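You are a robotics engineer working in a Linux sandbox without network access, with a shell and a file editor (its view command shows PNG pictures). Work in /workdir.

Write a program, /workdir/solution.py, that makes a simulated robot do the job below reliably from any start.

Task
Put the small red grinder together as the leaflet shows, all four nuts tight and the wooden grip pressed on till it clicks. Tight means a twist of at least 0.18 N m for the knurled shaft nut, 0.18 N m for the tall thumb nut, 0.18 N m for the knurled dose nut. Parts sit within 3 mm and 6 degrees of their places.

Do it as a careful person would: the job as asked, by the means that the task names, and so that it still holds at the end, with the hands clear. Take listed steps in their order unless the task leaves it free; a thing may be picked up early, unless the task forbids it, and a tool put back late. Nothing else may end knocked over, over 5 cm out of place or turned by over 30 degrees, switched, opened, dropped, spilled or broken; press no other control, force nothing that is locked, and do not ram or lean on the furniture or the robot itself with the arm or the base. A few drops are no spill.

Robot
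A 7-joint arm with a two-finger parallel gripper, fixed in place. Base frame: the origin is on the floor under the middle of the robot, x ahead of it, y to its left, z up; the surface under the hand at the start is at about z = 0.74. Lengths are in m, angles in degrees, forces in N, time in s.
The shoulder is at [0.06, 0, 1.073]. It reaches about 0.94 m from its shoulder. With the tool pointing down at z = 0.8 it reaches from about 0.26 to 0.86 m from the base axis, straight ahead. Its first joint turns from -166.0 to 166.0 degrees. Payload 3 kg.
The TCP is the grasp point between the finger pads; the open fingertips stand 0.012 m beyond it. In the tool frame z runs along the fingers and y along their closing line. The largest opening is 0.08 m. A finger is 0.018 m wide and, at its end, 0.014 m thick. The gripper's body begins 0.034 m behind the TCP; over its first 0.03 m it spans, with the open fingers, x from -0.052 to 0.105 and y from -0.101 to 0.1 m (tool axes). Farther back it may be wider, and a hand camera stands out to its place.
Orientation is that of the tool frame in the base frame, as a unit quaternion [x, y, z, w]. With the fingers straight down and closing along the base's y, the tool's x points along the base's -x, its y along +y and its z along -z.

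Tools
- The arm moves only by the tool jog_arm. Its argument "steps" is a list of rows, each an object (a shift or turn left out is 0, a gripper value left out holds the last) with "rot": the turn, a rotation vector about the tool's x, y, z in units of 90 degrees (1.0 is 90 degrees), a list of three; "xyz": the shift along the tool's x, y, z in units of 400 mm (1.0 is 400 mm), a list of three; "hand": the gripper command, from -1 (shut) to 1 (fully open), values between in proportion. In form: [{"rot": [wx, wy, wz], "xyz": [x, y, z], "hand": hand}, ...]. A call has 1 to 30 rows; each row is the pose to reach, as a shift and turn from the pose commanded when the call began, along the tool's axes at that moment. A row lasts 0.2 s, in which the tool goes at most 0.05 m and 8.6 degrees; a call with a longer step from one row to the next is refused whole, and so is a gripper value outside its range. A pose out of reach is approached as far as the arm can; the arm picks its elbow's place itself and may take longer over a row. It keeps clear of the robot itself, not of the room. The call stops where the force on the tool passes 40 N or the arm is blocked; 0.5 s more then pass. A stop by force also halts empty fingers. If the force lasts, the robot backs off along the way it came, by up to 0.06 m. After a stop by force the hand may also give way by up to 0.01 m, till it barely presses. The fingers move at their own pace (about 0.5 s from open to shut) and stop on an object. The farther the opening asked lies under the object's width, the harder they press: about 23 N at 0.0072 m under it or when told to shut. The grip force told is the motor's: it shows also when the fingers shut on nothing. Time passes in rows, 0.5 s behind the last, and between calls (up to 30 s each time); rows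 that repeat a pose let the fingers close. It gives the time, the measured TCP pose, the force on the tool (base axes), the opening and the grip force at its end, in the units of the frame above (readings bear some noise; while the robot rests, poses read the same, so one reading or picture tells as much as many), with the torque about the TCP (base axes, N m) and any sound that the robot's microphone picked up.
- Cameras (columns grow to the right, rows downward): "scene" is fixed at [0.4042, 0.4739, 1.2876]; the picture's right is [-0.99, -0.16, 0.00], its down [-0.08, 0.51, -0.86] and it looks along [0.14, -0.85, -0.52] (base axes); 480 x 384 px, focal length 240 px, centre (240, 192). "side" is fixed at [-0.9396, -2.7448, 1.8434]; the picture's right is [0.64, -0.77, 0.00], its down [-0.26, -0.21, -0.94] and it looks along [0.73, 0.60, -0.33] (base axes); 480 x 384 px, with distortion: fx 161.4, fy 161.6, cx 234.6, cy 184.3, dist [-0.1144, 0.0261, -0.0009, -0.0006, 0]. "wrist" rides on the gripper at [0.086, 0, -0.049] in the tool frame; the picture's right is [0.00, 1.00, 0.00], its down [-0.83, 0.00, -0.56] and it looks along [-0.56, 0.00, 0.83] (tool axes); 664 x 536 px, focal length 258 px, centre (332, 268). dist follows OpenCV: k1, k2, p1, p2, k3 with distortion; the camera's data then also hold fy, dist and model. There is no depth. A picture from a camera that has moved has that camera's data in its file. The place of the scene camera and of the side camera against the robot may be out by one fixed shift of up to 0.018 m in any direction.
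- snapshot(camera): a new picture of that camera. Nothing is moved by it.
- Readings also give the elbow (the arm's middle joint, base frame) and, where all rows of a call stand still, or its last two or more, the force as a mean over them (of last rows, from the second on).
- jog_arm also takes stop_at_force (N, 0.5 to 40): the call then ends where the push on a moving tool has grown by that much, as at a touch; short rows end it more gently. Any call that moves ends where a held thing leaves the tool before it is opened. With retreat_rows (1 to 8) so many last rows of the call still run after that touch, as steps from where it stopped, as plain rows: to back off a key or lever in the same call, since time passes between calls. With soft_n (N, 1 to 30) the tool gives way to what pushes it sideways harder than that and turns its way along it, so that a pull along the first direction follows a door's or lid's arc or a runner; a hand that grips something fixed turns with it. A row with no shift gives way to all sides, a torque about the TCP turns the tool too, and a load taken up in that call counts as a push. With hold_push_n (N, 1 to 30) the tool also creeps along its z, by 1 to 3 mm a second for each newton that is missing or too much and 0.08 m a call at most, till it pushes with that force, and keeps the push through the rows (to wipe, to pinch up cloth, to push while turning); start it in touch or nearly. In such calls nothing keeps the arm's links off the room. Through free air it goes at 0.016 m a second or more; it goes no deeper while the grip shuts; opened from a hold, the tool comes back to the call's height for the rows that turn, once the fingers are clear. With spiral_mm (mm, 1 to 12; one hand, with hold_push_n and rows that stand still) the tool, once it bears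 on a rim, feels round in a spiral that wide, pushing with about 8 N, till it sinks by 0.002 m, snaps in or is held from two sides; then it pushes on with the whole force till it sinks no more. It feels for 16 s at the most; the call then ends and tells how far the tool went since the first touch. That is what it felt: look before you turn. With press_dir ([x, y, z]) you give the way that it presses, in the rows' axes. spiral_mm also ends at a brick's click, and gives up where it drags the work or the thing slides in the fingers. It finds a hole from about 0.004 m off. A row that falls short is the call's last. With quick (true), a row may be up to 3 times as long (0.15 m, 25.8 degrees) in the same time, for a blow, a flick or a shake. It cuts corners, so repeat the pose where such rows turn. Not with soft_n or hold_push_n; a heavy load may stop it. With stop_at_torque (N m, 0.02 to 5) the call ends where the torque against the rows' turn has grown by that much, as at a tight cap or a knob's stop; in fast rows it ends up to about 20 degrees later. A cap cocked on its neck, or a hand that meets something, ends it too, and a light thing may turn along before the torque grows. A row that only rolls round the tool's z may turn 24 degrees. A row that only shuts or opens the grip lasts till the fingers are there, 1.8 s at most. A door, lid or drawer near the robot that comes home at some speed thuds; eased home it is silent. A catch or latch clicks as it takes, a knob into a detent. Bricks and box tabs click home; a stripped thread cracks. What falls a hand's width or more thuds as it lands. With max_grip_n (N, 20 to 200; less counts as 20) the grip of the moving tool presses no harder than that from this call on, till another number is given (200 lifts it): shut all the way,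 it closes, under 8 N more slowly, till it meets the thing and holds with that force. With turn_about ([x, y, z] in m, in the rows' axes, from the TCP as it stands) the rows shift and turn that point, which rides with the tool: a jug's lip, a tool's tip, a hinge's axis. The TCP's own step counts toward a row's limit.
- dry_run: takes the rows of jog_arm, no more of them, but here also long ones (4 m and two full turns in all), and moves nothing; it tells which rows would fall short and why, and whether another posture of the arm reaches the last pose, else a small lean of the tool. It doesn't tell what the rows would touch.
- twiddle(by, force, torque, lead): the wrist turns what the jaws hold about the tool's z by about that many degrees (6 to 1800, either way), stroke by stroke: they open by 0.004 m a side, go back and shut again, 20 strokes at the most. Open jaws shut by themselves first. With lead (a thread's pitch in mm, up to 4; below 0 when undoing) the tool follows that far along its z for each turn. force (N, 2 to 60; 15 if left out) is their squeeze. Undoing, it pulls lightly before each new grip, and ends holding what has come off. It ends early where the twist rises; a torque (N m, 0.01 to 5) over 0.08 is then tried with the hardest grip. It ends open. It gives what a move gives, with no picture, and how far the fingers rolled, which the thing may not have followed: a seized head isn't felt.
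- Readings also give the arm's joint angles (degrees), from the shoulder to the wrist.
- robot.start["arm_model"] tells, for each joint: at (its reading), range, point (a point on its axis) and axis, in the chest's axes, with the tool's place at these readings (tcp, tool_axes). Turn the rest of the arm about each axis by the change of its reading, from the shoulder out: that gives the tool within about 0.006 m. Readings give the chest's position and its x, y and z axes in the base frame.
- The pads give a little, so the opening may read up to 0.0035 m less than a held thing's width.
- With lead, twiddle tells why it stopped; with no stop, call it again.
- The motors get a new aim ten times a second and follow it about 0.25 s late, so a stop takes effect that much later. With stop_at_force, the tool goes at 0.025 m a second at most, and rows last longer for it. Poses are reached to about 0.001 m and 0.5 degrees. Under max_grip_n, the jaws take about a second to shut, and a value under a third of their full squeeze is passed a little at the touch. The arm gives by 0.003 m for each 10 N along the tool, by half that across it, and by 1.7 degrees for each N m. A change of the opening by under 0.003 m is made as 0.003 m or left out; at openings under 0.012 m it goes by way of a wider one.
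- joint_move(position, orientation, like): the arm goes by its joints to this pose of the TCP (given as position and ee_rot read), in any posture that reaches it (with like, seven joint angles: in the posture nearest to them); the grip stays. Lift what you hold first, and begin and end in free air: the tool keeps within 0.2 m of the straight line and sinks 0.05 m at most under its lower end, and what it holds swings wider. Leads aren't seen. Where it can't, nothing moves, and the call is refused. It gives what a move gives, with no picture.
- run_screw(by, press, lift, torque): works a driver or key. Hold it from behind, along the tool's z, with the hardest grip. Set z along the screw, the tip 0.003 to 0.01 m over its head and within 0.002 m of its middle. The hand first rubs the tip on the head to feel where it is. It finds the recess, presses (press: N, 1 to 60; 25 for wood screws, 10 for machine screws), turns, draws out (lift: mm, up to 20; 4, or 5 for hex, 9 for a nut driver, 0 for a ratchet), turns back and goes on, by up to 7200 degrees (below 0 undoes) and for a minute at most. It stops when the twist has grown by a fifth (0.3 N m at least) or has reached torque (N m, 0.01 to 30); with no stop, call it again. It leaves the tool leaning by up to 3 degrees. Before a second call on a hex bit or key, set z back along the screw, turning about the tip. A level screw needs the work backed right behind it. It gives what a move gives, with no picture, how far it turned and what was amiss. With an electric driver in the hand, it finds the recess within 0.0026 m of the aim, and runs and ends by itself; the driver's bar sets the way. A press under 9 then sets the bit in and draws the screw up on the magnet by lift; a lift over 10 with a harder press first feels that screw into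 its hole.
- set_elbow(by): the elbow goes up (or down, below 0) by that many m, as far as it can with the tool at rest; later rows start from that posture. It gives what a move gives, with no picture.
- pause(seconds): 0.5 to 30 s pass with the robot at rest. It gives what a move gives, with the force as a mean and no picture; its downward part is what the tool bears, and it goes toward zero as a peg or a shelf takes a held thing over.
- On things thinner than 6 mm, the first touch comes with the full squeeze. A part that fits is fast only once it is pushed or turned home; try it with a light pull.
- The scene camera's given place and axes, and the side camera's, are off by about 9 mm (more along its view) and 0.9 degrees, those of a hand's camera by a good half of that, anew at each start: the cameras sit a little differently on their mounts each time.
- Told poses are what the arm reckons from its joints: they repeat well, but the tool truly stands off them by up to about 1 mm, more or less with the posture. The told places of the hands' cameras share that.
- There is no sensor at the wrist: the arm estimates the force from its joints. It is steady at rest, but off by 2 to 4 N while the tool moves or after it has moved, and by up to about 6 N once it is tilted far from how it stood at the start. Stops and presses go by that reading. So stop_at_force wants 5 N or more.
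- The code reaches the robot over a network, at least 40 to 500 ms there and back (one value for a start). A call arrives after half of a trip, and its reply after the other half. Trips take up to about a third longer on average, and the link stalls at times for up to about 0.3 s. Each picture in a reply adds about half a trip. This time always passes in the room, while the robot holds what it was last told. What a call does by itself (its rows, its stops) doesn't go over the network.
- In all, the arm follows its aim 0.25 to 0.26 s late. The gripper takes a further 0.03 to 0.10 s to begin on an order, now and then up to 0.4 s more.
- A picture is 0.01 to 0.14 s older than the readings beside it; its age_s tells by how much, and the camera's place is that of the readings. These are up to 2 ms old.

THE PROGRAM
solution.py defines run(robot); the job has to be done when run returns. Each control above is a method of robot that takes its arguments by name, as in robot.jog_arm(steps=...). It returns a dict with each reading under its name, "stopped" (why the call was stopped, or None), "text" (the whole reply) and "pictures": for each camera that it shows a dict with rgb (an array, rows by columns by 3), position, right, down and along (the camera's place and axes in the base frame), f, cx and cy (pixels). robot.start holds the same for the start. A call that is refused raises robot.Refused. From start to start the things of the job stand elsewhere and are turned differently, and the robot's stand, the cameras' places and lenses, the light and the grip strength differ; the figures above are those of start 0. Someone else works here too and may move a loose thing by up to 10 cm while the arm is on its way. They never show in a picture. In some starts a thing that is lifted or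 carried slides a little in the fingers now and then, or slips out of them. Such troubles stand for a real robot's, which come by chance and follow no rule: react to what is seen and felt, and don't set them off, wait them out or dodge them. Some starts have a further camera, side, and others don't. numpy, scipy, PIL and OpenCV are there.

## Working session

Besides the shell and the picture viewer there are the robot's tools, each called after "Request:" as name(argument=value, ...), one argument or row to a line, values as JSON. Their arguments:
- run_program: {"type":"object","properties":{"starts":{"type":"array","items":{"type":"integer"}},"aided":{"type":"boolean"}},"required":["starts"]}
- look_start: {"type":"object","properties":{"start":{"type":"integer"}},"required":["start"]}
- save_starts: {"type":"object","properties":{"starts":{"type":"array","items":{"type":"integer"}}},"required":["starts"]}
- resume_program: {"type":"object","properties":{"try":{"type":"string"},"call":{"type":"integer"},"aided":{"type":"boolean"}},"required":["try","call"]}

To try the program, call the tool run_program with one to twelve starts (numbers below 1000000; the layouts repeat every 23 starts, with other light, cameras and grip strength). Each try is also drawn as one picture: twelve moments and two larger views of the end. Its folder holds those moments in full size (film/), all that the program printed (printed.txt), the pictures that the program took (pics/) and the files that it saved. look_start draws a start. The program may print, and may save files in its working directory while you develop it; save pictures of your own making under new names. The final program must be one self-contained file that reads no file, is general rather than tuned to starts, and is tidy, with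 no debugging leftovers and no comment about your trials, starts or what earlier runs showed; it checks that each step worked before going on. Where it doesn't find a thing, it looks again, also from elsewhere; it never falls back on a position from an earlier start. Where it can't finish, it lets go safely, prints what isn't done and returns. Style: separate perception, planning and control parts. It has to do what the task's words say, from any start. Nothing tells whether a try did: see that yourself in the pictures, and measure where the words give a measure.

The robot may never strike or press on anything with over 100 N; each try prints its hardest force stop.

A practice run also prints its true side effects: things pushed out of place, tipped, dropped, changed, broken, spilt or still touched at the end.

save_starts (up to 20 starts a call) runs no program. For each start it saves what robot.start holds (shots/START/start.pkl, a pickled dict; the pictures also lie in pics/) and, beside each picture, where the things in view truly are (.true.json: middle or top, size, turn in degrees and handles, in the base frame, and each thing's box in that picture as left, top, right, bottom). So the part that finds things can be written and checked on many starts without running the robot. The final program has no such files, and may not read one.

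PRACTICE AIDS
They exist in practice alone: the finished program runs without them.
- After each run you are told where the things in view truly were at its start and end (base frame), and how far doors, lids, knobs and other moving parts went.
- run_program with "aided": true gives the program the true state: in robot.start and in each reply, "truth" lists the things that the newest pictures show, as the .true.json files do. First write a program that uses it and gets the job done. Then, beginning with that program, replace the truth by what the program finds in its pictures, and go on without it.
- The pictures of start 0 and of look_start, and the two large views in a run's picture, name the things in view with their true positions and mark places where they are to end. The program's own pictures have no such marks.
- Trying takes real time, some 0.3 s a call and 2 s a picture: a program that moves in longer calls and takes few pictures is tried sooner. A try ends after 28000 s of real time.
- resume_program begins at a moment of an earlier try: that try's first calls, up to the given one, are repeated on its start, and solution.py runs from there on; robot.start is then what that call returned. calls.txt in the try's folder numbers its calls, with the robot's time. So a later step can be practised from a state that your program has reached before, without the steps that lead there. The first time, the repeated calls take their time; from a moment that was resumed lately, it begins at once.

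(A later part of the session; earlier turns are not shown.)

```bash
cd /workdir && cat src/a_geometry.py src/b_kit.py
```

```text
"""Assembles the small red grinder as its leaflet shows.

The file has four parts: geometry (frames, solids and the drawings of the kit), perception
(finding and measuring things with the wrist camera), planning (reach and clearance) and control
(moving the arm and fitting the parts).
"""
import functools
import itertools

import cv2
import numpy as np
from scipy.spatial.transform import Rotation

MM = 0.001
DEG = np.pi / 180
X, Y, Z = np.eye(3)


# ======================================================================================
# Geometry
# ======================================================================================

def frame(position=(0, 0, 0), rotation=None):
    pose = np.eye(4)
    pose[:3, 3] = position
    if rotation is not None:
        pose[:3, :3] = rotation
    return pose


def turn(vector):
    return cv2.Rodrigues(np.asarray(vector, float))[0]


def turn_vector(rotation):
    return Rotation.from_matrix(rotation[:3, :3]).as_rotvec()


def inverse(pose):
    return frame(-pose[:3, :3].T @ pose[:3, 3], pose[:3, :3].T)


def apply(pose, points):
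    return np.asarray(points) @ pose[:3, :3].T + pose[:3, 3]


def shifted(pose, shift):
    return frame(pose[:3, 3] + shift, pose[:3, :3])


def nudged(pose, step):
    """The pose shifted by step[:3] and turned about its own origin by step[3:], in the parent's axes."""
    return frame(pose[:3, 3] + step[:3], turn(step[3:6]) @ pose[:3, :3])


def between(start, goal, shares):
    """Poses on the straight way from start (0) to goal (1)."""
    move = np.r_[goal[:3, 3] - start[:3, 3], turn_vector(goal @ inverse(start))]
    return np.array([nudged(start, share * move) for share in shares])


def unit(vectors):
    vectors = np.asarray(vectors, float)
    return vectors / (np.linalg.norm(vectors, axis=-1, keepdims=True) + 1e-12)


def wrap(angle):
    return (angle + np.pi) % (2 * np.pi) - np.pi


def heading(vector):
    return float(np.arctan2(vector[1], vector[0]))


def level(angle):
    return np.array([np.cos(angle), np.sin(angle), 0.0])


def line_points(start, end, step):
    count = int(np.clip(np.linalg.norm(end - start) / step, 1, 40))
    share = (np.arange(count)[:, None] + 0.5) / count
    return start + share * (end - start), np.tile(unit(end - start), (count, 1))


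class Round:
    """A cylinder, cone or tube along z, given in mm; radius and bore may be (bottom, top) pairs."""

    def __init__(self, z0, z1, radius, bore=0.0, at=(0, 0), gap=0.0, rims="bt"):
        self.z = np.array([z0, z1]) * MM
        self.radius = np.ones(2) * radius * MM
        self.bore = np.ones(2) * bore * MM
        self.at = np.array([at[0], at[1], 0.0]) * MM
        self.gap = gap * DEG
        self.rims = rims

    def circle(self, radius, z, step):
        count = int(np.clip(2 * np.pi * radius / step, 10, 90))
        angle = self.gap + (np.arange(count) + 0.5) * 2 * (np.pi - self.gap) / count
        cos, sin = np.cos(angle), np.sin(angle)
        return self.at + np.c_[radius * cos, radius * sin, 0 * cos + z], np.c_[-sin, cos, 0 * cos]

    def outline(self, eye, step):
        """Points and directions of the edges that may show from the eye."""
        found = [self.circle(radii[end], self.z[end], step) for end in (0, 1) if "bt"[end] in self.rims
                 for radii in (self.radius, self.bore) if radii[end] > 0]
        eye = eye - self.at
        slope = (self.radius[1] - self.radius[0]) / (self.z[1] - self.z[0])
        cosine = (self.radius[0] + slope * (eye[2] - self.z[0])) / (np.hypot(eye[0], eye[1]) + 1e-9)
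        if abs(cosine) < 0.95 and self.z[1] - self.z[0] > 2.5 * MM:
            for side in (-1, 1):
                angle = heading(eye) + side * np.arccos(cosine)
                if abs(wrap(angle)) >= self.gap:
                    ends = self.at + self.radius[:, None] * level(angle) + self.z[:, None] * Z
                    found.append(line_points(ends[0], ends[1], step))
        return found

    def distance(self, points):
        """About how far the points are outside the solid (below 0 inside)."""
        local = points - self.at
        rho = np.hypot(local[..., 0], local[..., 1])
        share = np.clip((local[..., 2] - self.z[0]) / (self.z[1] - self.z[0]), 0, 1)
        across = rho - (self.radius[0] + share * (self.radius[1] - self.radius[0]))
        if self.bore.any():
            across = np.maximum(across, self.bore[0] + share * (self.bore[1] - self.bore[0]) - rho)
        if self.gap:
            across = np.maximum(across, rho * (self.gap - np.abs(np.arctan2(local[..., 1], local[..., 0]))))
        along = np.maximum(self.z[0] - local[..., 2], local[..., 2] - self.z[1])
        return np.where((across > 0) & (along > 0), np.hypot(across, along), np.maximum(across, along))

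    def skin(self, step):
        """Points all over the surface."""
        corners = np.array([[self.bore[0], self.z[0]], [self.radius[0], self.z[0]],
                            [self.radius[1], self.z[1]], [self.bore[1], self.z[1]], [self.bore[0], self.z[0]]])
        rings = []
        for start, end in zip(corners, corners[1:]):
            for radius, z in np.linspace(start, end, int(np.linalg.norm(end - start) / step) + 2)[:-1]:
                angle = np.linspace(self.gap, 2 * np.pi - self.gap, int(2 * np.pi * radius / step) + 2)
                rings.append(np.c_[radius * np.cos(angle), radius * np.sin(angle), 0 * angle + z])
        return self.at + np.vstack(rings)

    def hull(self):
        angle = np.linspace(0, 2 * np.pi, 24, endpoint=False)
        return self.at + np.vstack([np.c_[radius * np.cos(angle), radius * np.sin(angle), 0 * angle + z]
                                    for radius, z in zip(self.radius, self.z)])

    def bounds(self):
        reach = self.radius.max()
        return self.at + [-reach, -reach, self.z[0]], self.at + [reach, reach, self.z[1]]

    def hides(self, points, eye):
        enter, leave = box_crossing(points, eye, *self.bounds())
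        hidden = np.zeros(len(points), bool)
        near = np.flatnonzero(enter < leave)
        if len(near):
            count = 40 if self.bore.any() else 12
            share = enter[near, None] + (leave - enter)[near, None] * np.linspace(0.02, 0.98, count)
            samples = points[near, None] + share[..., None] * (eye - points[near, None])
            hidden[near] = (self.distance(samples) < -0.15 * MM).any(axis=1)
        return hidden


class Block:
    """A box given in mm by its x, y and z spans, then turned by pitch degrees about y and yaw about z."""

    def __init__(self, xs, ys, zs, yaw=0.0, pitch=0.0, edges="xyz"):
        self.edges = edges
        self.low, self.high = np.sort(np.array([xs, ys, zs], float) * MM).T
        self.axes = turn(Z * yaw * DEG) @ turn(Y * pitch * DEG)

    def outline(self, eye, step):
        found = []
        for axis in range(3):
            if "xyz"[axis] not in self.edges or self.high[axis] - self.low[axis] < 2.5 * MM:
                continue
            for first, second in itertools.product((self.low, self.high), repeat=2):
                start = self.low.copy()
                start[axis - 1], start[axis - 2] = first[axis - 1], second[axis - 2]
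                end = start.copy()
                end[axis] = self.high[axis]
                found.append(line_points(self.axes @ start, self.axes @ end, step))
        return found

    def distance(self, points):
        local = points @ self.axes
        outside = np.maximum(self.low - local, local - self.high)
        return np.linalg.norm(np.maximum(outside, 0), axis=-1) + np.minimum(outside.max(axis=-1), 0)

    def skin(self, step):
        ticks = [np.linspace(low, high, int((high - low) / step) + 2) for low, high in zip(self.low, self.high)]
        faces = [np.meshgrid(*(tick[[0, -1]] if index == axis else tick for index, tick in enumerate(ticks)))
                 for axis in range(3)]
        return np.vstack([np.stack(face, axis=-1).reshape(-1, 3) for face in faces]) @ self.axes.T

    def hull(self):
        return np.array(list(itertools.product(*zip(self.low, self.high)))) @ self.axes.T

    def bounds(self):
        return self.hull().min(axis=0), self.hull().max(axis=0)

    def hides(self, points, eye):
        enter, leave = box_crossing(points @ self.axes, eye @ self.axes,
                                    self.low + 0.15 * MM, self.high - 0.15 * MM)
        return enter < leave


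def box_crossing(points, eye, low, high):
    """Where the lines from the points (0) to the eye (1) enter and leave a box."""
    way = eye - points + 1e-12
    first, second = (low - points) / way, (high - points) / way
    return np.maximum(np.minimum(first, second).max(axis=1), 0), np.minimum(np.maximum(first, second).min(axis=1), 1)


class Shape:
    """A thing made of solids."""

    def __init__(self, *solids):
        self.solids = solids
        lows, highs = zip(*(solid.bounds() for solid in solids))
        self.low, self.high = np.min(lows, axis=0), np.max(highs, axis=0)
        self.middle = (self.low + self.high) / 2
        self.span = float(np.linalg.norm(self.high - self.low)) / 2

    def hides(self, points, eye):
        hidden = np.zeros(len(points), bool)
        near = np.flatnonzero(np.less(*box_crossing(points, eye, self.low, self.high)))
        for solid in self.solids if len(near) else ():
            hidden[near] |= solid.hides(points[near], eye)
        return hidden

    def outline(self, eye, step):
        points, ways = map(np.vstack, zip(*(edge for solid in self.solids for edge in solid.outline(eye, step))))
        seen = ~self.hides(points, eye)
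        return points[seen], ways[seen]

    @functools.lru_cache(maxsize=None)
    def skin(self, step):
        return np.vstack([solid.skin(step) for solid in self.solids])

    def distance(self, points):
        return np.min([solid.distance(points) for solid in self.solids], axis=0)


# The grinder's frame has its origin on the table under the burr shaft, x toward the doser and y
# toward the lever. A part's frame has its origin in the middle of its foot, z up as it is fitted.

TABLE = 0.74
DOSER = np.array([112, 0, 0]) * MM
PAD_MIDDLE = 3.4 * MM
TOP_LOW, TOP_HIGH = np.array([-260, -605]) * MM, np.array([284, 605]) * MM

# Colours against the table's: the middle and the width of log green, log red/green and log blue/green.
TINTS = {
    "black": ((-1.5, 0.04, 0.02), (0.7, 0.15, 0.15)), "steel": ((0, 0, 0.01), (1.6, 0.11, 0.13)),
    "brass": ((-0.3, 0.24, -0.78), (1.2, 0.18, 0.32)), "blue": ((-0.6, -0.35, 0.4), (1.2, 0.3, 0.3)),
    "red": ((-0.8, 1.05, -0.03), (1.2, 0.55, 0.25)), "wood": ((-0.1, 0.25, -0.34), (0.9, 0.14, 0.17)),
    "amber": ((-0.28, 0.34, -0.46), (0.8, 0.16, 0.2)), "pale blue": ((-0.1, -0.14, 0.07), (0.7, 0.09, 0.11))}


def lugs(inner, outer):
    """The two brackets by which a fixture is screwed to the table."""
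    return [solid for side in (1, -1) for solid in (
        Block((-11.5, 11.5), (side * inner, side * outer), (0, 2.6)),
        Round(2.6, 6, 4, at=(0, side * (outer - 10)), rims="b"))]


def knob(foot, top, radius):
    return Round(foot, top - 3, radius, rims="b"), Round(top - 3, top, (radius, radius - 1.5), rims="t")


def finger_blocks(inner, outer):
    """The room that the fingers sweep between two openings."""
    return [Block((-width, width), (side * (inner / 2 / MM + near), side * (outer / 2 / MM + far)), span)
            for side in (1, -1) for width, near, far, span in
            ((9, 0, 14, (-6, 12)), (10.5, 7, 21, (-19, -4)), (11, 13, 27, (-34, -16)))]


HAND = Shape(Block((-22, 22), (-102, 102), (-34, -60)), Block((-31, 31), (-103, 103), (-55, -105)),
             Block((-52, -22), (-19, 19), (-34, -80)),
             Block((24, 52), (-24, 24), (-121, -95), pitch=-34.5), Block((31, 92), (-24, 24), (-66, -100)),
             Round(-170, -105, 46), Block((-30, 30), (-92, 0), (-105, -152)))


class Hold:
    """A stretch of a thing that the fingers can pinch, in mm.

    The pads' middle goes to one of the heights, the first by choice, and the fingers stay above the floor.
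    Places lie off the axis, on a wall; turns is the number of ways round the axis that are tried.
    """

    def __init__(self, width, span, heights, floor=-99, places=((0, 0),), turns=36, cost=0.0):
        self.width = width * MM
        self.span = np.array(span) * MM
        self.heights = np.array(heights) * MM
        self.floor = floor * MM
        self.places = np.array(places) * MM
        self.turns = turns
        self.cost = cost


def wall(radius):
    return (0, radius), (0, -radius)


class Kind:
    """A kind of thing on the table.

    It has a drawing, a colour, and looks the same so many times in a turn (folds; 0 if it is round).
    texture weighs a match by how busy its faces look. A thing that rolls may lie or stand on its head.
    """

    def __init__(self, name, tint, folds, *solids, holds=(), rolls=False, texture=((0, 1), (1, 1))):
        self.name = name
        self.tint = tint
        self.folds = folds
        self.shape = Shape(*solids)
        self.holds = holds
        self.rolls = rolls
        self.texture = texture

    def resting(self, tilt):
        """The pose on a level top at height 0, tipped by so many degrees, its middle over the origin."""
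        rotation = turn(Y * tilt * DEG)
        middle = rotation @ (self.shape.middle * Z)
        return frame((-middle[0], 0, -(self.shape.skin(2 * MM) @ rotation[2]).min()), rotation)


class Thing:
    """A thing on the table, as last seen."""

    def __init__(self, kind, pose):
        self.kind = kind
        self.pose = pose

    @property
    def shape(self):
        return self.kind.shape

    @property
    def middle(self):
        return apply(self.pose, self.shape.middle)


BODY = Kind(
    "grinder body", "red", 1,
    Block((-73, 198), (-73.7, 73.7), (0, 16)),
    Round(16, 133, 66, rims="b"), Round(133, 145, 66.8),
    Round(145, 160, 4.7, rims="b"), Round(160, 174, 3.9, rims="t"),
    *(Round(145, 189, 3.8, at=(0, side * 54)) for side in (1, -1)),
    Block((62.2, 70.2), (-14.3, 14.3), (100, 176.4)), Block((31.5, 62.2), (-10.7, 10.7), (145, 162.5)),
    Round(86, 100, 48, at=(112, 0), rims="b"), Round(100, 108, 48, bore=45.3, at=(112, 0), rims="t"),
    Round(100, 157, 4, at=(112, 0)),
    Block((103.4, 120.6), (40, 100), (85, 90)), Round(90, 102, 2.8, at=(112, 90)),
    *(Block((72, 180), (side * 51.2, side * 60.2), (16, 24), edges="x") for side in (1, -1)),
    *(Block((180, 198), (side * 52, side * 66), (16, 24), edges="") for side in (1, -1)),
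    *lugs(74, 97))
EASEL = Kind("easel", "steel", 1,
             Block((-190, 0), (-209, 209), (0, 3)), Block((-3, 0), (-209, 209), (0, 305), pitch=-30),
             *(Block((-174, -171), (side * 122, side * 127), (-55, 163), pitch=17, edges="") for side in (1, -1)))
RACK = Kind("rack", "wood", 2, Block((-19.5, 19.5), (-105, 105), (0, 10.3)), *lugs(105, 127),
            *(Round(10.3, 20, 3, at=(0, 55 * place), rims="") for place in (-1.5, -0.5, 0.5, 1.5)))
STAND = Kind("ring stand", "wood", 2, Round(0, 16, 36, bore=22), *lugs(35, 56))
CARRIER = Kind("burr carrier", "steel", 3, Round(0, 8, 25.5), Round(8, 15, 12, bore=4.8),
               *(Block((25, 28.5), (-2, 2), (0, 8), yaw=30 + 120 * lug) for lug in range(3)),
               holds=[Hold(24, (8, 15), [17], floor=8)], texture=((0.5, 0.75), (1.15, 0.5)))
RING = Kind("burr ring", "steel", 0, Round(0, 9, 25, bore=12.8),
            holds=[Hold(50, (0, 9), [9, 12.5], floor=0)], texture=((0.45, 0.65), (0.4, 1.4)))
SHAFT_NUT = Kind("shaft nut", "brass", 0, Round(0, 14, 15, bore=4.1), holds=[Hold(30, (0, 14), [10, 16], floor=0)])
SPRING = Kind("spring", "blue", 0, Round(0, 22, 7, bore=5), holds=[Hold(14, (0, 22), [14, 19, 24])], rolls=True)
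HOUSING = Kind("burr housing", "brass", 1, Round(0, 34, 36), Round(34, 50, 27, bore=23),
               *(Block((-9, 9), (side * 34, side * 64), (17, 22)) for side in (1, -1)),
               *(Round(22, 22.05, 4.3, at=(0, side * 54), rims="t") for side in (1, -1)),
               holds=[Hold(54, (34, 50), [44, 50], floor=34)])
THUMB_NUT = Kind("thumb nut", "black", 0, Round(0, 24, 9), Round(24, 38, 13), rolls=True,
                 holds=[Hold(26, (24, 38), [31, 36]), Hold(18, (0, 24), [10, 5], cost=1.5)])
STAR = Kind("doser star", "steel", 6, Round(0, 20, 11, bore=4.4),
            *(Block((10, 37), (-1.5, 1.5), (0, 12), yaw=30 + 60 * vane) for vane in range(6)),
            holds=[Hold(22, (12, 20), [21.5], floor=12)])
PLATE = Kind("dose plate", "brass", 0, Round(0, 3, 29), Round(3, 14, 11, bore=4.4),
             holds=[Hold(22, (3, 14), [13, 17], floor=3)])
SWEEPER = Kind("sweeper", "steel", 2, Round(0, 12, 11, bore=4.4),
               *(Block((-2, 2), (side * 10, side * 34), (0, 7)) for side in (1, -1)),
               holds=[Hold(22, (0, 12), [10, 15], floor=0)])
DOSE_NUT = Kind("dose nut", "red", 0, Round(0, 18, 14, bore=4.1), holds=[Hold(28, (0, 18), [12, 19], floor=0)])
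GLASS = Kind("doser glass", "pale blue", 1, Round(0, 78, 43, bore=40, gap=28),
             *(Block((40, 43), (-1, 1), (0, 78), yaw=side * 28) for side in (1, -1)),
             holds=[Hold(4, (0, 78), [68, 73], places=wall(41))])
GRIP = Kind("wooden grip", "wood", 0, Round(0, 14, 9, rims="b"), Round(14, 27, (9, 12), rims=""),
            Round(27, 32, (12, 11), rims=""), Round(32, 36, (11, 8), rims="t"), rolls=True,
            holds=[Hold(24, (22, 33), [27, 31]), Hold(18, (0, 14), [5, 1], cost=1.5)])
SMALL_LID = Kind("small lid", "steel", 0, Round(0, 6, 39, rims=""), Round(6, 9, 44), *knob(9, 30, 8),
                 holds=[Hold(16, (9, 28), [20, 26], floor=9)])
HOPPER = Kind("hopper", "amber", 0, Round(0, 10, 19, bore=14, rims=""), Round(10, 20, 22, bore=14, rims=""),
              Round(20, 61, (22, 55), bore=(18, 52.5), rims=""), Round(61, 98, 55, bore=52.5, rims="t"),
              holds=[Hold(3.3, (61, 98), [88, 93], places=wall(53.4))])
GUARD = Kind("finger guard", "black", 0, Round(0, 37, 20, rims=""), Round(37, 40, 30), *knob(40, 75, 7),
             holds=[Hold(14, (40, 73), [64, 71], floor=40)])
LARGE_LID = Kind("large lid", "black", 0, Round(0, 6, 51, rims=""), Round(6, 9, 56), *knob(9, 30, 8),
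                 holds=[Hold(16, (9, 28), [20, 26], floor=9)])
TRAY = Kind("grounds tray", "black", 2, Block((-56, 56), (-48, 48), (0, 2), edges=""),
            *(Block((-55, 55), (side * 47.5, side * 50), (0, 16), edges="x") for side in (1, -1)),
            *(Block((side * 55.5, side * 58), (-47, 47), (0, 16), edges="y") for side in (1, -1)),
            holds=[Hold(2.5, (2, 16), [12.5], floor=3, turns=2, cost=0.02 * (40 - abs(along)),
                        places=((along, 48.7), (along, -48.7))) for along in (-40, -25, 0, 25, 40)])
```

```bash
cd /workdir && cat src/c_view.py src/d_find.py
```

```text
# ======================================================================================
# Perception
# ======================================================================================

class Mount:
    """Where the wrist camera sits: as told against the tool, and how far the truth is from that."""

    def __init__(self):
        self.samples = []
        self.told = np.eye(4)
        self.error = np.eye(4)

    def note(self, tool, camera):
        self.samples.append(inverse(tool) @ camera)
        stack = np.array(self.samples)
        self.told = frame(np.median(stack[:, :3, 3], axis=0), Rotation.from_matrix(stack[:, :3, :3]).mean().as_matrix())

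    @property
    def true(self):
        return self.told @ self.error


class View:
    """One picture of the wrist camera."""

    def __init__(self, picture, tool, opening, mount):
        self.focal = float(picture["f"])
        self.centre = np.array([picture["cx"], picture["cy"]]) - 0.5
        self.lens = np.array([[self.focal, 0, self.centre[0]], [0, self.focal, self.centre[1]], Z])
        self.rgb = np.ascontiguousarray(picture["rgb"], np.uint8)
        if picture.get("dist") is not None:
            lens = self.lens @ np.diag([1, picture.get("fy", self.focal) / self.focal, 1])
            self.rgb = cv2.undistort(self.rgb, lens, np.array(picture["dist"], float), None, self.lens)
        left, _, right = np.linalg.svd(np.c_[picture["right"], picture["down"], picture["along"]])
        self.told = frame(picture["position"], left @ right)
        self.opening = opening
        self.mount = mount
        self.tints = {}
        self.masks = {}
        mount.note(tool, self.told)

    @property
    def camera(self):
        return self.told @ self.mount.error

    @property
    def tool(self):
        return self.told @ inverse(self.mount.told)

    def tones(self):
        """The picture on a scale on which grain is about even from dark to light."""
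        return cv2.GaussianBlur(np.sqrt(self.rgb.astype(np.float32) + 8), (0, 0), 0.6)

    def grain(self):
        return grain_field(self.tones)

    def pixels(self, in_camera):
        return self.focal * in_camera[..., :2] / np.maximum(in_camera[..., 2:], 1e-3) + self.centre

    def project(self, points):
        return self.pixels(apply(inverse(self.camera), points))

    def paint(self, canvas, shape, pose):
        """Fills the shape's silhouette on the canvas."""
        for solid in shape.solids:
            points = apply(inverse(self.camera) @ pose, solid.hull())
            if points[:, 2].max() > 0.01:
                hull = cv2.convexHull(np.clip(self.pixels(points[points[:, 2] > 0.01]), -4000, 4000).astype(np.float32))
                cv2.fillConvexPoly(canvas, np.round(hull * 8).astype(np.int32), 1, shift=3)
        return canvas

    def clear(self):
        """The pixels that the hand does not cover."""
        in_sight = Shape(HAND.solids[0], *finger_blocks(self.opening, self.opening))
        hand = self.paint(np.zeros(self.rgb.shape[:2], np.uint8), in_sight, self.tool)
        reach = 5 if self.mount.error[:3, 3].any() else 51
        clear = 1 - cv2.dilate(hand, np.ones((reach, reach), np.uint8))
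        clear[:3], clear[-3:], clear[:, :3], clear[:, -3:] = 0, 0, 0, 0
        return clear

    def shows(self, pixels):
        return sample(self.clear, pixels, cv2.INTER_NEAREST) > 0

    def uncovered(self, screens):
        """The pixels that neither the hand nor the given (shape, pose) pairs cover."""
        free = self.clear.copy()
        for shape, pose in screens:
            key = shape, pose.tobytes()
            if key not in self.masks:
                self.masks[key] = np.packbits(self.paint(np.zeros_like(free), shape, pose), axis=1)
            free &= ~np.unpackbits(self.masks[key], axis=1, count=free.shape[1])
        return free

    def tint(self, name, body):
        """How well each pixel has the named colour (0 to 255), judged against that of the table's top."""
        if name not in self.tints:
            logs = np.log(cv2.GaussianBlur(self.rgb.astype(np.float32), (0, 0), 0.7) + 8)
            mix = np.float32([[0, 1, 0], [1, -1, 0], [0, -1, 1]])
            cells = np.mgrid[TOP_LOW[0] + 0.1:TOP_HIGH[0]:0.01, TOP_LOW[1]:TOP_HIGH[1]:0.01, 0:1].reshape(3, -1).T
            pixels = self.project(apply(body, cells))
            pixels = pixels[sample(self.uncovered([(BODY.shape, body)]), pixels, cv2.INTER_NEAREST) > 0]
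            table = np.median((sample(logs, pixels) if len(pixels) else logs[0]) @ mix.T, axis=0)
            middle, width = np.float32(TINTS[name])
            off = cv2.transform(logs, np.c_[mix, -table - middle] / width[:, None])
            off = cv2.transform(off * off, np.ones((1, 3)))
            self.tints[name] = (255 / (1 + off * off * off)).astype(np.uint8)
        return self.tints[name]


def sample(image, pixels, interpolation=cv2.INTER_LINEAR):
    """The image at the given pixel places; 0 outside it."""
    pixels = np.clip(pixels, -9999, 9999).astype(np.float32)
    if pixels.size == 0:
        return np.zeros(pixels.shape[:-1] + image.shape[2:], image.dtype)
    grid = pixels if pixels.ndim == 3 else pixels.reshape(1, -1, 2)
    return cv2.remap(image, grid, None, interpolation).reshape(pixels.shape[:-1] + image.shape[2:])


def screened(points, eye, screens):
    """Which points the (shape, pose) pairs hide from the eye."""
    hidden = np.zeros(len(points), bool)
    for shape, pose in screens:
        local = inverse(pose)
        hidden |= shape.hides(apply(local, points), apply(local, eye))
    return hidden


def visible_outline(view, shape, pose, screens=(), spacing=3.0):
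    """The shape's visible edge points in the camera's frame, with their pixels and picture normals."""
    placed = inverse(view.camera) @ pose
    distance = np.linalg.norm(apply(placed, shape.middle))
    points, ways = shape.outline(inverse(placed)[:3, 3], spacing * distance / view.focal)
    in_camera = apply(placed, points)
    pixels = view.pixels(in_camera)
    ways = view.pixels(apply(placed, points + ways * 1e-4)) - pixels
    keep = view.shows(pixels) & (in_camera[:, 2] > 0.02)
    keep[keep] = ~screened(apply(pose, points[keep]), view.camera[:3, 3], screens)
    return in_camera[keep], pixels[keep], unit(np.c_[-ways[:, 1], ways[:, 0]])[keep]


def edge_offsets(view, pixels, normals, reach):
    """How far along the normals the picture's edges lie from the pixels, and how much to trust each."""
    ticks = np.arange(-reach - 1, reach + 1.01, 0.25)
    across = pixels[:, None] + ticks[:, None] * normals[:, None]
    along = np.c_[-normals[:, 1], normals[:, 0]][:, None]
    profile = sum(sample(view.tones, across + side * along, cv2.INTER_CUBIC) for side in (-1, 0, 1)) / 3
    slope = np.linalg.norm(profile[:, 4:] - profile[:, :-4], axis=2)
    ticks = ticks[3:-3]
    before, here, after = slope[:, :-2], slope[:, 1:-1], slope[:, 2:]
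    merit = np.where((here >= before) & (here > after), np.minimum(here, 3), 0) * np.exp(-(ticks / reach) ** 2)
    best = np.arange(len(pixels)), merit.argmax(axis=1)
    bend = before[best] - 2 * here[best] + after[best] - 1e-9
    offsets = ticks[best[1]] + 0.25 * np.clip(0.5 * (before[best] - after[best]) / bend, -1, 1)
    return offsets, np.clip((here[best] - 0.2) / 0.6, 0, 1) * (merit[best] > 0)


def fit(shape, pose, views, spread, reaches=(4, 2.5, 1.5), screens=(), axes=np.eye(3), mount_spread=None):
    """Moves the pose till the shape's edges lie on those of the views.

    spread is the doubt about the three shifts and three turns along the given axes; 0 holds one fast.
    With mount_spread the camera's mount is fitted as well.
    """
    spread = np.r_[spread, np.zeros(6) if mount_spread is None else mount_spread]
    moved = np.zeros(12)
    for reach in reaches:
        slopes, offsets, trust = [], [], []
        for view in views:
            points, pixels, normals = visible_outline(view, shape, pose, screens)
            if not len(points):
                continue
            pull = view.focal / points[:, 2:] * np.c_[normals, -(normals * points[:, :2]).sum(axis=1) / points[:, 2]]
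            world_pull = pull @ view.camera[:3, :3].T
            lever = apply(view.camera, points) - pose[:3, 3]
            slopes.append(np.c_[world_pull @ axes, np.cross(lever, world_pull) @ axes, -pull, -np.cross(points, pull)])
            offset, weight = edge_offsets(view, pixels, normals, reach)
            offsets.append(offset)
            trust.append(weight)
        if not slopes:
            break
        slopes, offsets, trust = np.vstack(slopes) * spread, np.concatenate(offsets), np.concatenate(trust)
        step = np.zeros(12)
        for width in (0.8, 0.6, 0.45, 0.3, 0.25, 0.25):
            weighted = slopes.T * trust / (1 + ((offsets - slopes @ step) / (width * reach)) ** 2)
            step = np.linalg.solve(weighted @ slopes + np.eye(12), weighted @ offsets - moved)
        moved += step
        step *= spread
        pose = nudged(pose, np.r_[axes @ step[:3], axes @ step[3:6]])
        if mount_spread is not None:
            views[0].mount.error = views[0].mount.error @ frame(step[6:9], turn(step[9:]))
    return pose


def grain_field(tones):
    """Edge directions as doubled-angle vectors whose length saturates with contrast."""
    dx, dy = cv2.Sobel(tones, cv2.CV_32F, 1, 0, scale=0.125), cv2.Sobel(tones, cv2.CV_32F, 0, 1, scale=0.125)
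    add = np.ones((1, 3), np.float32)
    xx, yy, xy = cv2.transform(dx * dx, add), cv2.transform(dy * dy, add), cv2.transform(dx * dy, add)
    return np.dstack([xx - yy, 2 * xy]) / (xx + yy + 0.3 ** 2)[..., None]


def doubled(normals):
    return np.stack([normals[..., 0] ** 2 - normals[..., 1] ** 2, 2 * normals[..., 0] * normals[..., 1]], axis=-1)


class Chart:
    """A level grid of cells, onto which pictures are laid flat."""

    def __init__(self, pose, low, high, cell):
        self.pose = pose @ frame((low[0], low[1], 0))
        self.cell = cell
        self.size = tuple(int((top - bottom) / cell) + 1 for bottom, top in zip(low, high))

    def place(self, column, row):
        return apply(self.pose, np.stack([column, row, 0 * row], axis=-1) * self.cell)

    def window(self, middle, reach):
        """The part of the chart about a point, and the slices of its cells."""
        middle = apply(inverse(self.pose), middle)[:2]
        low = np.clip((middle - reach) // self.cell, 0, np.array(self.size) - 8).astype(int)
        high = np.clip((middle + reach) // self.cell, low + 8, self.size).astype(int)
        return (Chart(self.pose, low * self.cell, (high - 0.5) * self.cell, self.cell),
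                (slice(low[1], high[1]), slice(low[0], high[0])))

    def lay(self, view, image, height):
        """The image as it would lie on the plane at that height over the chart."""
        placed = inverse(view.camera) @ shifted(self.pose, height * Z)
        plane = np.c_[placed[:3, :2] * self.cell, placed[:3, 3]]
        flat = cv2.warpPerspective(image, view.lens @ plane, self.size, flags=cv2.INTER_LINEAR | cv2.WARP_INVERSE_MAP)
        flat[plane[2, 0] * np.arange(self.size[0]) + plane[2, 1] * np.arange(self.size[1])[:, None] < -plane[2, 2]] = 0
        return flat

    def ring_score(self, view, radius, height):
        """For each cell, how much of a circle of that radius and height shows around it."""
        grain = grain_field(self.lay(view, view.tones, height)) * self.lay(view, view.clear, height)[..., None]
        reach = int(radius / self.cell) + 3
        rows, columns = np.mgrid[-reach:reach + 1, -reach:reach + 1]
        band = np.exp(-(np.hypot(rows, columns) - radius / self.cell) ** 2)
        kernel = band / band.sum() * np.exp(2j * np.arctan2(rows, columns))
        return sum(cv2.filter2D(layer, -1, np.float32(weights), borderType=cv2.BORDER_CONSTANT)
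                   for layer, weights in zip(cv2.split(grain), (kernel.real, kernel.imag)))

    def peaks(self, score, count, apart):
        """The places of the best scores that lie so far apart and come near the very best."""
        score, least = score.copy(), 0.35 * score.max()
        for _ in range(count):
            _, best, _, (column, row) = cv2.minMaxLoc(score)
            if best <= least:
                return
            cv2.circle(score, (column, row), int(apart / self.cell), -9, -1)
            yield self.place(column, row)


def support(shape, pose, view, screens=(), spacing=3.0):
    """How well the picture bears out each visible edge point of the shape, from -1 to 1."""
    _, pixels, normals = visible_outline(view, shape, pose, screens, spacing)
    return (sample(view.grain, pixels) * doubled(normals)).sum(axis=1)


def find_body(view):
    """The grinder's pose, if the view shows its round top and the doser beside it."""
    chart = Chart(frame(TABLE * Z), (-0.4, -0.9), (0.9, 0.9), 2 * MM)
    best, found = 0.4, None
    for place in chart.peaks(chart.ring_score(view, 66.8 * MM, 145 * MM), 4, 20 * MM):
        guesses = np.array([frame(place, turn(Z * yaw * DEG)) for yaw in range(0, 360, 3)])
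        scores = sweep(BODY.shape, guesses, [view], 6 * MM)
        pose = fit(BODY.shape, guesses[scores.argmax()], [view], np.r_[6 * MM, 6 * MM, 5 * MM, 0, 0, 3 * DEG],
                   (5, 4, 3, 2, 1.5))
        edges = support(BODY.shape, pose, view)
        if edges.sum() / (len(edges) + 60) > best:
            best, found = edges.sum() / (len(edges) + 60), pose
    return found


def find_easels(body, views):
    """The two easels behind the grinder: the leaflet's faces it, the other is seen from behind."""
    found = []
    for place, yaw in (((-200, 340, 0), 0), ((-420, -120, 0), 180)):
        pose = body @ frame(np.array(place) * MM, turn(Z * yaw * DEG))
        for shift, count, swing in ((9 * MM, 8, 2 * DEG), (3 * MM, 4, 0.5 * DEG)):
            guesses = neighbours(pose, shift, count, np.arange(-6, 7) * swing)
            pose = guesses[sweep(EASEL.shape, guesses, views, shift, [(BODY.shape, body)]).argmax()]
        found.append(Thing(EASEL, pose))
    return found


def neighbours(pose, step, count, yaws):
    """The pose shifted over a level grid and turned about the upright through its origin."""
    ticks = np.arange(-count, count + 1) * step
    poses = np.array([frame(pose[:3, 3], turn(Z * yaw) @ pose[:3, :3]) for yaw in yaws]).repeat(len(ticks) ** 2, axis=0)
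    poses[:, :2, 3] += np.tile(list(itertools.product(ticks, ticks)), (len(yaws), 1))
    return poses


def sweep(shape, poses, views, blur, screens=()):
    """How well the views bear out the shape's outline from above at each of many like poses."""
    middle = poses[len(poses) // 2]
    points, ways = shape.outline(middle[2, :3] * 10, max(shape.span / 8, 2.5 * MM))
    points, ways = np.float32(np.c_[points, np.ones(len(points))].T), np.float32(ways.T)
    scores = np.zeros(len(poses))
    for view in views:
        onto = np.float32(view.lens @ (inverse(view.camera) @ poses)[:, :3])
        u, v, depth = (onto @ points).transpose(1, 0, 2)
        du, dv, deeper = (onto[..., :3] @ ways).transpose(1, 0, 2)
        u, v = u / np.maximum(depth, 1e-3), v / np.maximum(depth, 1e-3)
        du, dv = du - u * deeper, dv - v * deeper
        distance = np.linalg.norm(apply(middle, shape.middle) - view.camera[:3, 3])
        grain = cv2.GaussianBlur(view.grain * view.uncovered(screens)[..., None], (0, 0),
                                 0.5 * blur * view.focal / distance)
        grain = sample(grain, np.dstack([u, v]))
        match = (grain[..., 0] * (dv * dv - du * du) - grain[..., 1] * 2 * du * dv) / (du * du + dv * dv + 1e-9)
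        scores += (match * (depth > 0)).mean(axis=1)
    return scores


class Search:
    """Looks for things on a part of the table in a set of views."""

    def __init__(self, body, views, low=TOP_LOW, high=TOP_HIGH):
        self.body = body
        self.views = views
        self.chart = Chart(body, low, high, 1.6 * MM)

    def promise(self, kind, rest, known):
        """For each cell, how much it looks like the place of such a thing at that rest."""
        masks = [(thing.shape, thing.pose) for thing in known
                 if thing.kind.tint == kind.tint or thing.shape.high[2] > 40 * MM]
        height = apply(rest, kind.shape.middle)[2]
        first, second = np.zeros((2,) + self.chart.size[::-1], np.float32)
        for view in self.views:
            chart, cells = self.chart.window(view.camera[:3, 3] + 0.2 * view.camera[:3, 2], 0.27)
            tint = chart.lay(view, view.tint(kind.tint, self.body) * view.uncovered(masks), height) / np.float32(255)
            score = blurred(tint, 0.45 * kind.shape.span / chart.cell)
            rings = [chart.ring_score(view, radius, z) for radius, z in top_circles(kind, rest) if score.max() > 0.1]
            if rings:
                score *= 0.15 + np.mean(rings, axis=0)
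            second[cells] = np.maximum(second[cells], np.minimum(first[cells], score))
            first[cells] = np.maximum(first[cells], score)
        return first + second

    def best_views(self, shape, pose, screens):
        """The views that show the most of the shape, and from the nearest."""
        points = apply(pose, shape.skin(shape.span / 2))
        merits = []
        for view in self.views:
            seen = view.shows(view.project(points))
            seen[seen] = ~screened(points[seen], view.camera[:3, 3], screens)
            merits.append(seen.mean() ** 3 / np.linalg.norm(view.camera[:3, 3] - points.mean(axis=0)) ** 2)
        return [self.views[index] for index in np.argsort(merits)[::-1][:3] if merits[index] > 0.3 * max(merits) > 0]

    def examine(self, kind, rest, place, known):
        """Fits the thing about a place; gives its score and pose."""
        shape = kind.shape
        screens = [(thing.shape, thing.pose) for thing in known if thing.shape.high[2] > 25 * MM]
        views = self.best_views(shape, frame(place) @ rest, screens)
        if not views:
            return 0.0, None
        lying = abs(rest[2, 2]) < 0.7
        folds = 1 if lying else kind.folds
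        step = max(shape.span / 14, 1.5 * MM) * (1.4 if lying else 1)
        yaws = np.arange(0, 360 / folds, 10 if lying else 6) * DEG if folds else [0]
        beneath = [thing.shape.solids[0].bounds()[1][2] for thing in known if thing.shape.high[2] < 25 * MM
                   and thing.shape.distance(apply(inverse(thing.pose), place + MM * Z)) < 6 * MM]
        guesses = np.vstack([neighbours(frame(place + lift * Z), step, 4, yaws) @ rest
                             for lift in [0] + [share * max(beneath) for share in (0.5, 1) if beneath]])
        pose = guesses[sweep(shape, guesses, views, step).argmax()]
        pose = settle(kind, pose, views, screens, step, (3, 2.5, 2, 1.5))
        if any(overlap(shape, pose, thing) > 0.4 for thing in known):
            return 0.0, None
        return likeness(kind, pose, views, self.body, screens), pose

    def find(self, kind, known, tilts):
        """The score and pose of the best match of that kind apart from the known things."""
        best = 0.0, None
        for tilt in tilts:
            rest = kind.resting(tilt)
            for place in self.chart.peaks(self.promise(kind, rest, known), 4, 0.7 * kind.shape.span):
                match = self.examine(kind, rest, place, known)
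                best = max(best, match, key=lambda entry: entry[0])
                if match[0] > 0.7:
                    break
        return best


def settle(kind, pose, views, screens, doubt, reaches):
    """Fits a thing that rests on the table; one that rolls may lie at any slope."""
    lying = abs(pose[2, 2]) < 0.7
    spread = np.r_[doubt, doubt, (3 if kind.rolls else 0.7) * MM, (6 if lying else 0.7) * DEG,
                   (0 if lying else 0.7) * DEG, (5 if lying or kind.folds else 0) * DEG]
    return fit(kind.shape, pose, views, spread, reaches, screens, turn(Z * (heading(pose[:3, 2]) + np.pi / 2)))


def blurred(image, width):
    shrink = max(1, int(width / 4))
    small = cv2.resize(image, None, fx=1 / shrink, fy=1 / shrink, interpolation=cv2.INTER_AREA)
    return cv2.resize(cv2.GaussianBlur(small, (0, 0), width / shrink, borderType=cv2.BORDER_CONSTANT), image.shape[::-1])


def top_circles(kind, rest):
    """The radii and heights of the level circles that show from above at that rest."""
    if abs(rest[2, 2]) < 0.9:
        return []
    end = int(rest[2, 2] > 0)
    circles = [(radii[end], solid.z[end]) for solid in kind.shape.solids
               if isinstance(solid, Round) and not solid.at.any() and "bt"[end] in solid.rims
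               for radii in (solid.radius, solid.bore) if radii[end] > 0]
    return [(radius, apply(rest, z * Z)[2]) for radius, z in circles]


def overlap(shape, pose, thing):
    """The share of the shape's surface that lies within the thing or on its surface."""
    if np.linalg.norm(apply(pose, shape.middle) - thing.middle) > shape.span + thing.shape.span:
        return 0.0
    return np.mean(thing.shape.distance(apply(inverse(thing.pose) @ pose, shape.skin(shape.span / 5))) < 0.7 * MM)


def likeness(kind, pose, views, body, screens=()):
    """How well edges, colour and texture in the views bear out such a thing at that pose; about 1 at best."""
    edges, inside, outside, texture = [], [], [], []
    for view in views:
        edges.append(support(kind.shape, pose, view, screens))
        tint = view.tint(kind.tint, body) / np.float32(255)
        silhouette = view.paint(np.zeros_like(view.clear), kind.shape, pose)
        free = view.uncovered(screens) > 0
        inside.append(tint[(silhouette > 0) & free])
        outside.append(tint[(cv2.dilate(silhouette, np.ones((7, 7))) > silhouette) & free])
        lines = np.zeros_like(silhouette)
        lines[tuple(np.round(visible_outline(view, kind.shape, pose, (), 1.0)[1]).astype(int).T[::-1])] = 1
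        texture.append(np.linalg.norm(view.grain[(silhouette > cv2.dilate(lines, np.ones((3, 3)))) & free], axis=1))
    edge, inside, outside, texture = (np.concatenate(values).sum() / (len(np.concatenate(values)) + 5)
                                      for values in (edges, inside, outside, texture))
    score = edge * (1 + 0.5 * (inside - outside)) * min(1.0, inside / 0.45)
    return score * np.interp(texture, *kind.texture)
```

```bash
cd /workdir && cat src/e_chain.py src/g_arm.py dev/lib.py dev/e4.py dev/truth.py dev/build.py
```

```text
# ======================================================================================
# Planning
# ======================================================================================

class Chain:
    """The arm's kinematics, for many postures at once."""

    def __init__(self, start):
        model = start["arm_model"]
        chest = frame(start["chest position"], np.array(start["chest axes"], float).T)
        self.rest = np.radians(model["at"])
        self.low, self.high = np.radians(model["range"]).T
        self.points = apply(chest, model["point"])
        self.axes = unit(np.array(model["axis"]) @ chest[:3, :3].T)
        self.tool = chest @ frame(model["tcp"], Rotation.from_matrix(np.array(model["tool_axes"]).T).as_matrix())
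        self.shoulder = self.points[1]
        self.cross = np.array([np.cross(np.eye(3), axis) for axis in self.axes])

    def forward(self, joints):
        """The tool's poses, and the joints' points and axes."""
        rotation, shift = np.tile(np.eye(3), (len(joints), 1, 1)), np.zeros((len(joints), 3))
        points, axes = [], []
        for angle, point, axis, cross in zip((joints - self.rest).T, self.points, self.axes, self.cross):
            points.append(rotation @ point + shift)
            axes.append(rotation @ axis)
            angle = angle[:, None, None]
            rotation = rotation @ (np.eye(3) + np.sin(angle) * cross + (1 - np.cos(angle)) * (cross @ cross))
            shift = points[-1] - rotation @ point
        poses = np.tile(np.eye(4), (len(joints), 1, 1))
        poses[:, :3, :3], poses[:, :3, 3] = rotation, shift
        return poses @ self.tool, np.stack(points, axis=1), np.stack(axes, axis=1)

    def seeds(self, poses):
        """Elbow-up postures that face the poses and have about their roll."""
        wrists = poses[:, :3, 3] - 0.2 * poses[:, :3, 2] - self.shoulder
        joints = np.tile(np.radians([0.0, 25, 0, 100, 0, 70, 0]), (len(poses), 1))
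        joints[:, 0] = np.arctan2(wrists[:, 1], wrists[:, 0])
        relative = self.forward(joints)[0][:, :3, :3].transpose(0, 2, 1) @ poses[:, :3, :3]
        roll = np.arctan2(relative[:, 1, 0] - relative[:, 0, 1], relative[:, 0, 0] + relative[:, 1, 1])
        middle = (self.low[6] + self.high[6]) / 2
        joints[:, 6] = middle + wrap(roll - middle)
        return joints

    def solve(self, poses, seeds=None):
        """Postures for the poses, and the room (radians) that each leaves to a limit; below 0 if none."""
        joints = self.seeds(poses) if seeds is None else np.array(np.broadcast_to(seeds, (len(poses), 7)))
        low = self.low.copy()
        low[3] = 28 * DEG
        liked = joints.copy()
        for count in range(30):
            reached, points, axes = self.forward(joints)
            miss = np.c_[poses[:, :3, 3] - reached[:, :3, 3], 0.3 * Rotation.from_matrix(
                poses[:, :3, :3] @ reached[:, :3, :3].transpose(0, 2, 1)).as_rotvec()]
            slope = np.concatenate([np.cross(axes, reached[:, None, :3, 3] - points), 0.3 * axes], axis=2)
            drift = (liked - joints) * np.array([0, 0, 0.3, 0, 0.1, 0, 0]) * (count < 20)
            square = slope.transpose(0, 2, 1) @ slope + np.eye(6) * (2e-3 if count < 10 else 2e-5)
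            wanted = miss - np.einsum("nji,nj->ni", slope, drift)
            step = drift + (slope @ np.linalg.solve(square, wanted[..., None]))[..., 0]
            step /= np.maximum(1, np.abs(step).max(axis=1, keepdims=True) / 0.4)
            joints = np.clip(joints + step, low, self.high)
        room = np.minimum(joints - low, self.high - joints).min(axis=1)
        return joints, np.where(np.linalg.norm(miss, axis=1) < 0.3 * MM, room, -1.0)


# ======================================================================================
# Control
# ======================================================================================

class Arm:
    """The robot's controls in terms of poses."""

    def __init__(self, robot):
        self.robot = robot
        self.reading = robot.start
        self.aim = self.pose
        self.chain = Chain(robot.start)
        self.mount = Mount()

    @property
    def pose(self):
        return frame(self.reading["position"], Rotation.from_quat(self.reading["ee_rot"]).as_matrix())

    @property
    def joints(self):
        return np.radians(self.reading["joint angles"])

    @property
    def opening(self):
        return self.reading["opening"]

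    @property
    def force(self):
        return np.array(self.reading.get("mean force", self.reading["force"]))

    def call(self, control, **arguments):
        self.reading = getattr(self.robot, control)(**arguments)
        return self.reading

    def glide(self, goal, step=40 * MM, hold=0, **guards):
        """Moves the tool in a straight line; tells whether nothing stopped it."""
        start = self.aim
        count = int(max(1, np.ceil(np.linalg.norm(goal[:3, 3] - start[:3, 3]) / step),
                        np.ceil(np.linalg.norm(turn_vector(inverse(start) @ goal)) / (8 * DEG))))
        way = between(start, goal, np.minimum(np.arange(1, count + hold + 1) / count, 1))
        for first in range(0, len(way), 30):
            poses = way[first:first + 30]
            rows = [{"xyz": (move[:3, 3] / 0.4).tolist(), "rot": (turn_vector(move) / (90 * DEG)).tolist()}
                    for move in inverse(self.aim) @ poses]
            if self.call("jog_arm", steps=rows, **guards)["stopped"]:
                self.aim = self.pose
                return False
            self.aim = poses[-1]
        return True

    def swing(self, goal, joints):
        """Moves by the joints, through free air, into the given posture."""
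        try:
            self.call("joint_move", position=goal[:3, 3].tolist(), like=np.degrees(joints).tolist(),
                      orientation=Rotation.from_matrix(goal[:3, :3]).as_quat().tolist())
        except self.robot.Refused:
            return False
        self.aim = self.pose if self.reading["stopped"] else goal
        return not self.reading["stopped"]

    def spread(self, opening):
        self.call("jog_arm", steps=[{"hand": float(np.clip(opening / (40 * MM) - 1, -1, 1))}])

    def look(self):
        self.call("pause", seconds=0.5)
        return View(self.robot.snapshot(camera="wrist")["pictures"]["wrist"], self.pose, self.opening, self.mount)
import sys,glob,pickle,time,json,os
sys.path[:0]=['dev']
_src=''.join(open(f).read() for f in sorted(glob.glob('src/*.py')))
open('dev/_all.py','w').write(_src)
from _all import *
from sheet import *
np.set_printoptions(precision=3,suppress=True,linewidth=160)
def tool_of(r): return frame(r['position'],Rotation.from_quat(r['ee_rot']).as_matrix())
def draw(view,items,scale=2,box=None):
    box=box or (0,0,664,536); im=np.array(crop(view.rgb,box,scale))
    for sh,T,*lab in items:
        _,px,_=visible_outline(view,sh,T)
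        for u,v in (px-box[:2]+.5)*scale-.5: cv2.circle(im,(int(round(u)),int(round(v))),1 if scale>1.9 else 0,(0,255,0),-1)
        if lab and len(px): cv2.putText(im,str(lab[0]),tuple(((px.min(0)-box[:2])*scale).astype(int)),0,0.45,(255,255,0),1)
    return Image.fromarray(im)
def load(k,run='007'):
    d=pickle.load(open(f'runs/{run}_start{k}/shots.pkl','rb')); m=Mount(); vs=[]
    for p in d['shots']:
        v=View(p,tool_of(p['read']),p['read']['opening'],m); v.tag=p['tag']; v.truth=p.get('truth'); v.read=p['read']; vs.append(v)
    m.error=d['error']; return d,vs
import pickle,time
np.set_printoptions(precision=3,suppress=True,linewidth=160)
SHOTS=[]
def rec(arm,tag):
    arm.call("pause",seconds=0.5)
    r=arm.robot.snapshot(camera='wrist'); p=dict(r['pictures']['wrist']); p['tag']=tag
    p['read']={k:v for k,v in arm.reading.items() if k not in('pictures','arm_model')}; p['truth']=r.get('truth')
    SHOTS.append(p)
    return View(p,arm.pose,arm.opening,arm.mount)
def gaze(target,distance,azimuth,lean):
    rot=turn(Z*azimuth)@turn(-Y*lean)@np.array([[0,1.,0],[1,0,0],[0,0,-1]])
    return frame(target-distance*rot[:,2],rot)
def goto(arm,cams):
    tools=np.array(cams)@inverse(arm.mount.told)
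    q,room=arm.chain.solve(tools)
    for T,j,r in zip(tools,q,room):
        if r>4*DEG and T[2,3]>1.03 and arm.swing(T,j): return True
    return False
def run(robot):
    arm=Arm(robot)
    v=View(robot.start['pictures']['wrist'],arm.pose,arm.opening,arm.mount)
    sc,body=find_body(v); az0=heading(arm.pose[:3,3])
    for d in (0,45,-45,90,-90):
        if sc>0.35: break
        a=az0+d*DEG
        if goto(arm,[gaze(0.62*level(a)+0.85*Z,0.42,a,25*DEG)]):
            v=rec(arm,'search'); sc,body=find_body(v); print('search',d,sc)
    print(sc,body[:3,3],heading(body[:3,0])/DEG)
    az=heading(body[:3,3]); views=[]
    for da,lean,dist in ((-110,15,0.24),(-60,35,0.27),(0,10,0.36),(0,35,0.27),(60,15,0.24),(110,35,0.27)):
        tg=apply(body,np.array([45,0,130])*MM)
        if goto(arm,[gaze(tg,dist,az+da*k*DEG,lean*DEG) for k in (1,.8,.6)]): views.append(rec(arm,'body'))
        else: print('no',da)
    body=fit(BODY,frame(np.r_[body[:2,3],TABLE],body[:3,:3]),views,np.r_[8*MM,8*MM,0,0,0,2*DEG],(10,8,6,4,3,2,1.5,1.2),mount_spread=np.r_[[5*MM]*3,[.5*DEG]*3])
    print('body',body[:3,3]*1000,heading(body[:3,0])/DEG,'mount',arm.mount.error[:3,3]*1000,turn_vector(arm.mount.error)/DEG)
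    for row,(x,ys) in enumerate(((170,range(-480,481,240)),(-10,range(480,-481,-192)))):
        for y in ys:
            tg=apply(body,np.array([x,y,0])*MM); a=heading(tg)
            if goto(arm,[gaze(tg,0.35/np.cos(l*DEG),a+da*DEG,l*DEG) for l in (10,20,30,40) for da in (0,45,-45,90,-90,135,-135)]): rec(arm,'survey%d,%d'%(x,y))
            else: print('no',x,y)
    pickle.dump(dict(shots=SHOTS,body=body,error=arm.mount.error,start={k:v for k,v in robot.start.items() if k!='pictures'}),open('shots.pkl','wb'))
from lib import *
def truths(vs):
    out=[]
    for v in vs:
        for t in v.truth or []:
            if t['name'] in KN and not any(o['name']==t['name'] and np.linalg.norm(np.subtract(o['centre'],t['centre']))<0.012 for o in out): out.append(t)
    return out
KN={'burr carrier':CARRIER,'burr ring':RING,'coil spring':SPRING,'burr housing':HOUSING,'amber hopper':HOPPER,'finger guard':GUARD,'large hopper lid':LARGE_LID,'doser star':STAR,'dose plate':PLATE,'doser sweeper':SWEEPER,'doser glass':GLASS,'small doser lid':SMALL_LID,'grounds tray':TRAY,'knurled shaft nut':SHAFT_NUT,'tall thumb nut':THUMB_NUT,'knurled dose nut':DOSE_NUT,'wooden lever grip':GRIP}
def tpose(t):
    K=KN[t['name']]; R=turn(Z*(t['yaw']+(90 if K is GLASS else -90))*DEG)
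    return K,frame(np.array(t['centre'])-R@K.shape.middle,R)
import sys,glob
src=''.join(open(f).read() for f in sorted(glob.glob('src/*.py')))
for extra in sys.argv[1:]: src+='\n\n'+open(extra).read()
compile(src,'solution.py','exec')
open('solution.py','w').write(src); print(len(src.splitlines()),'lines')
```

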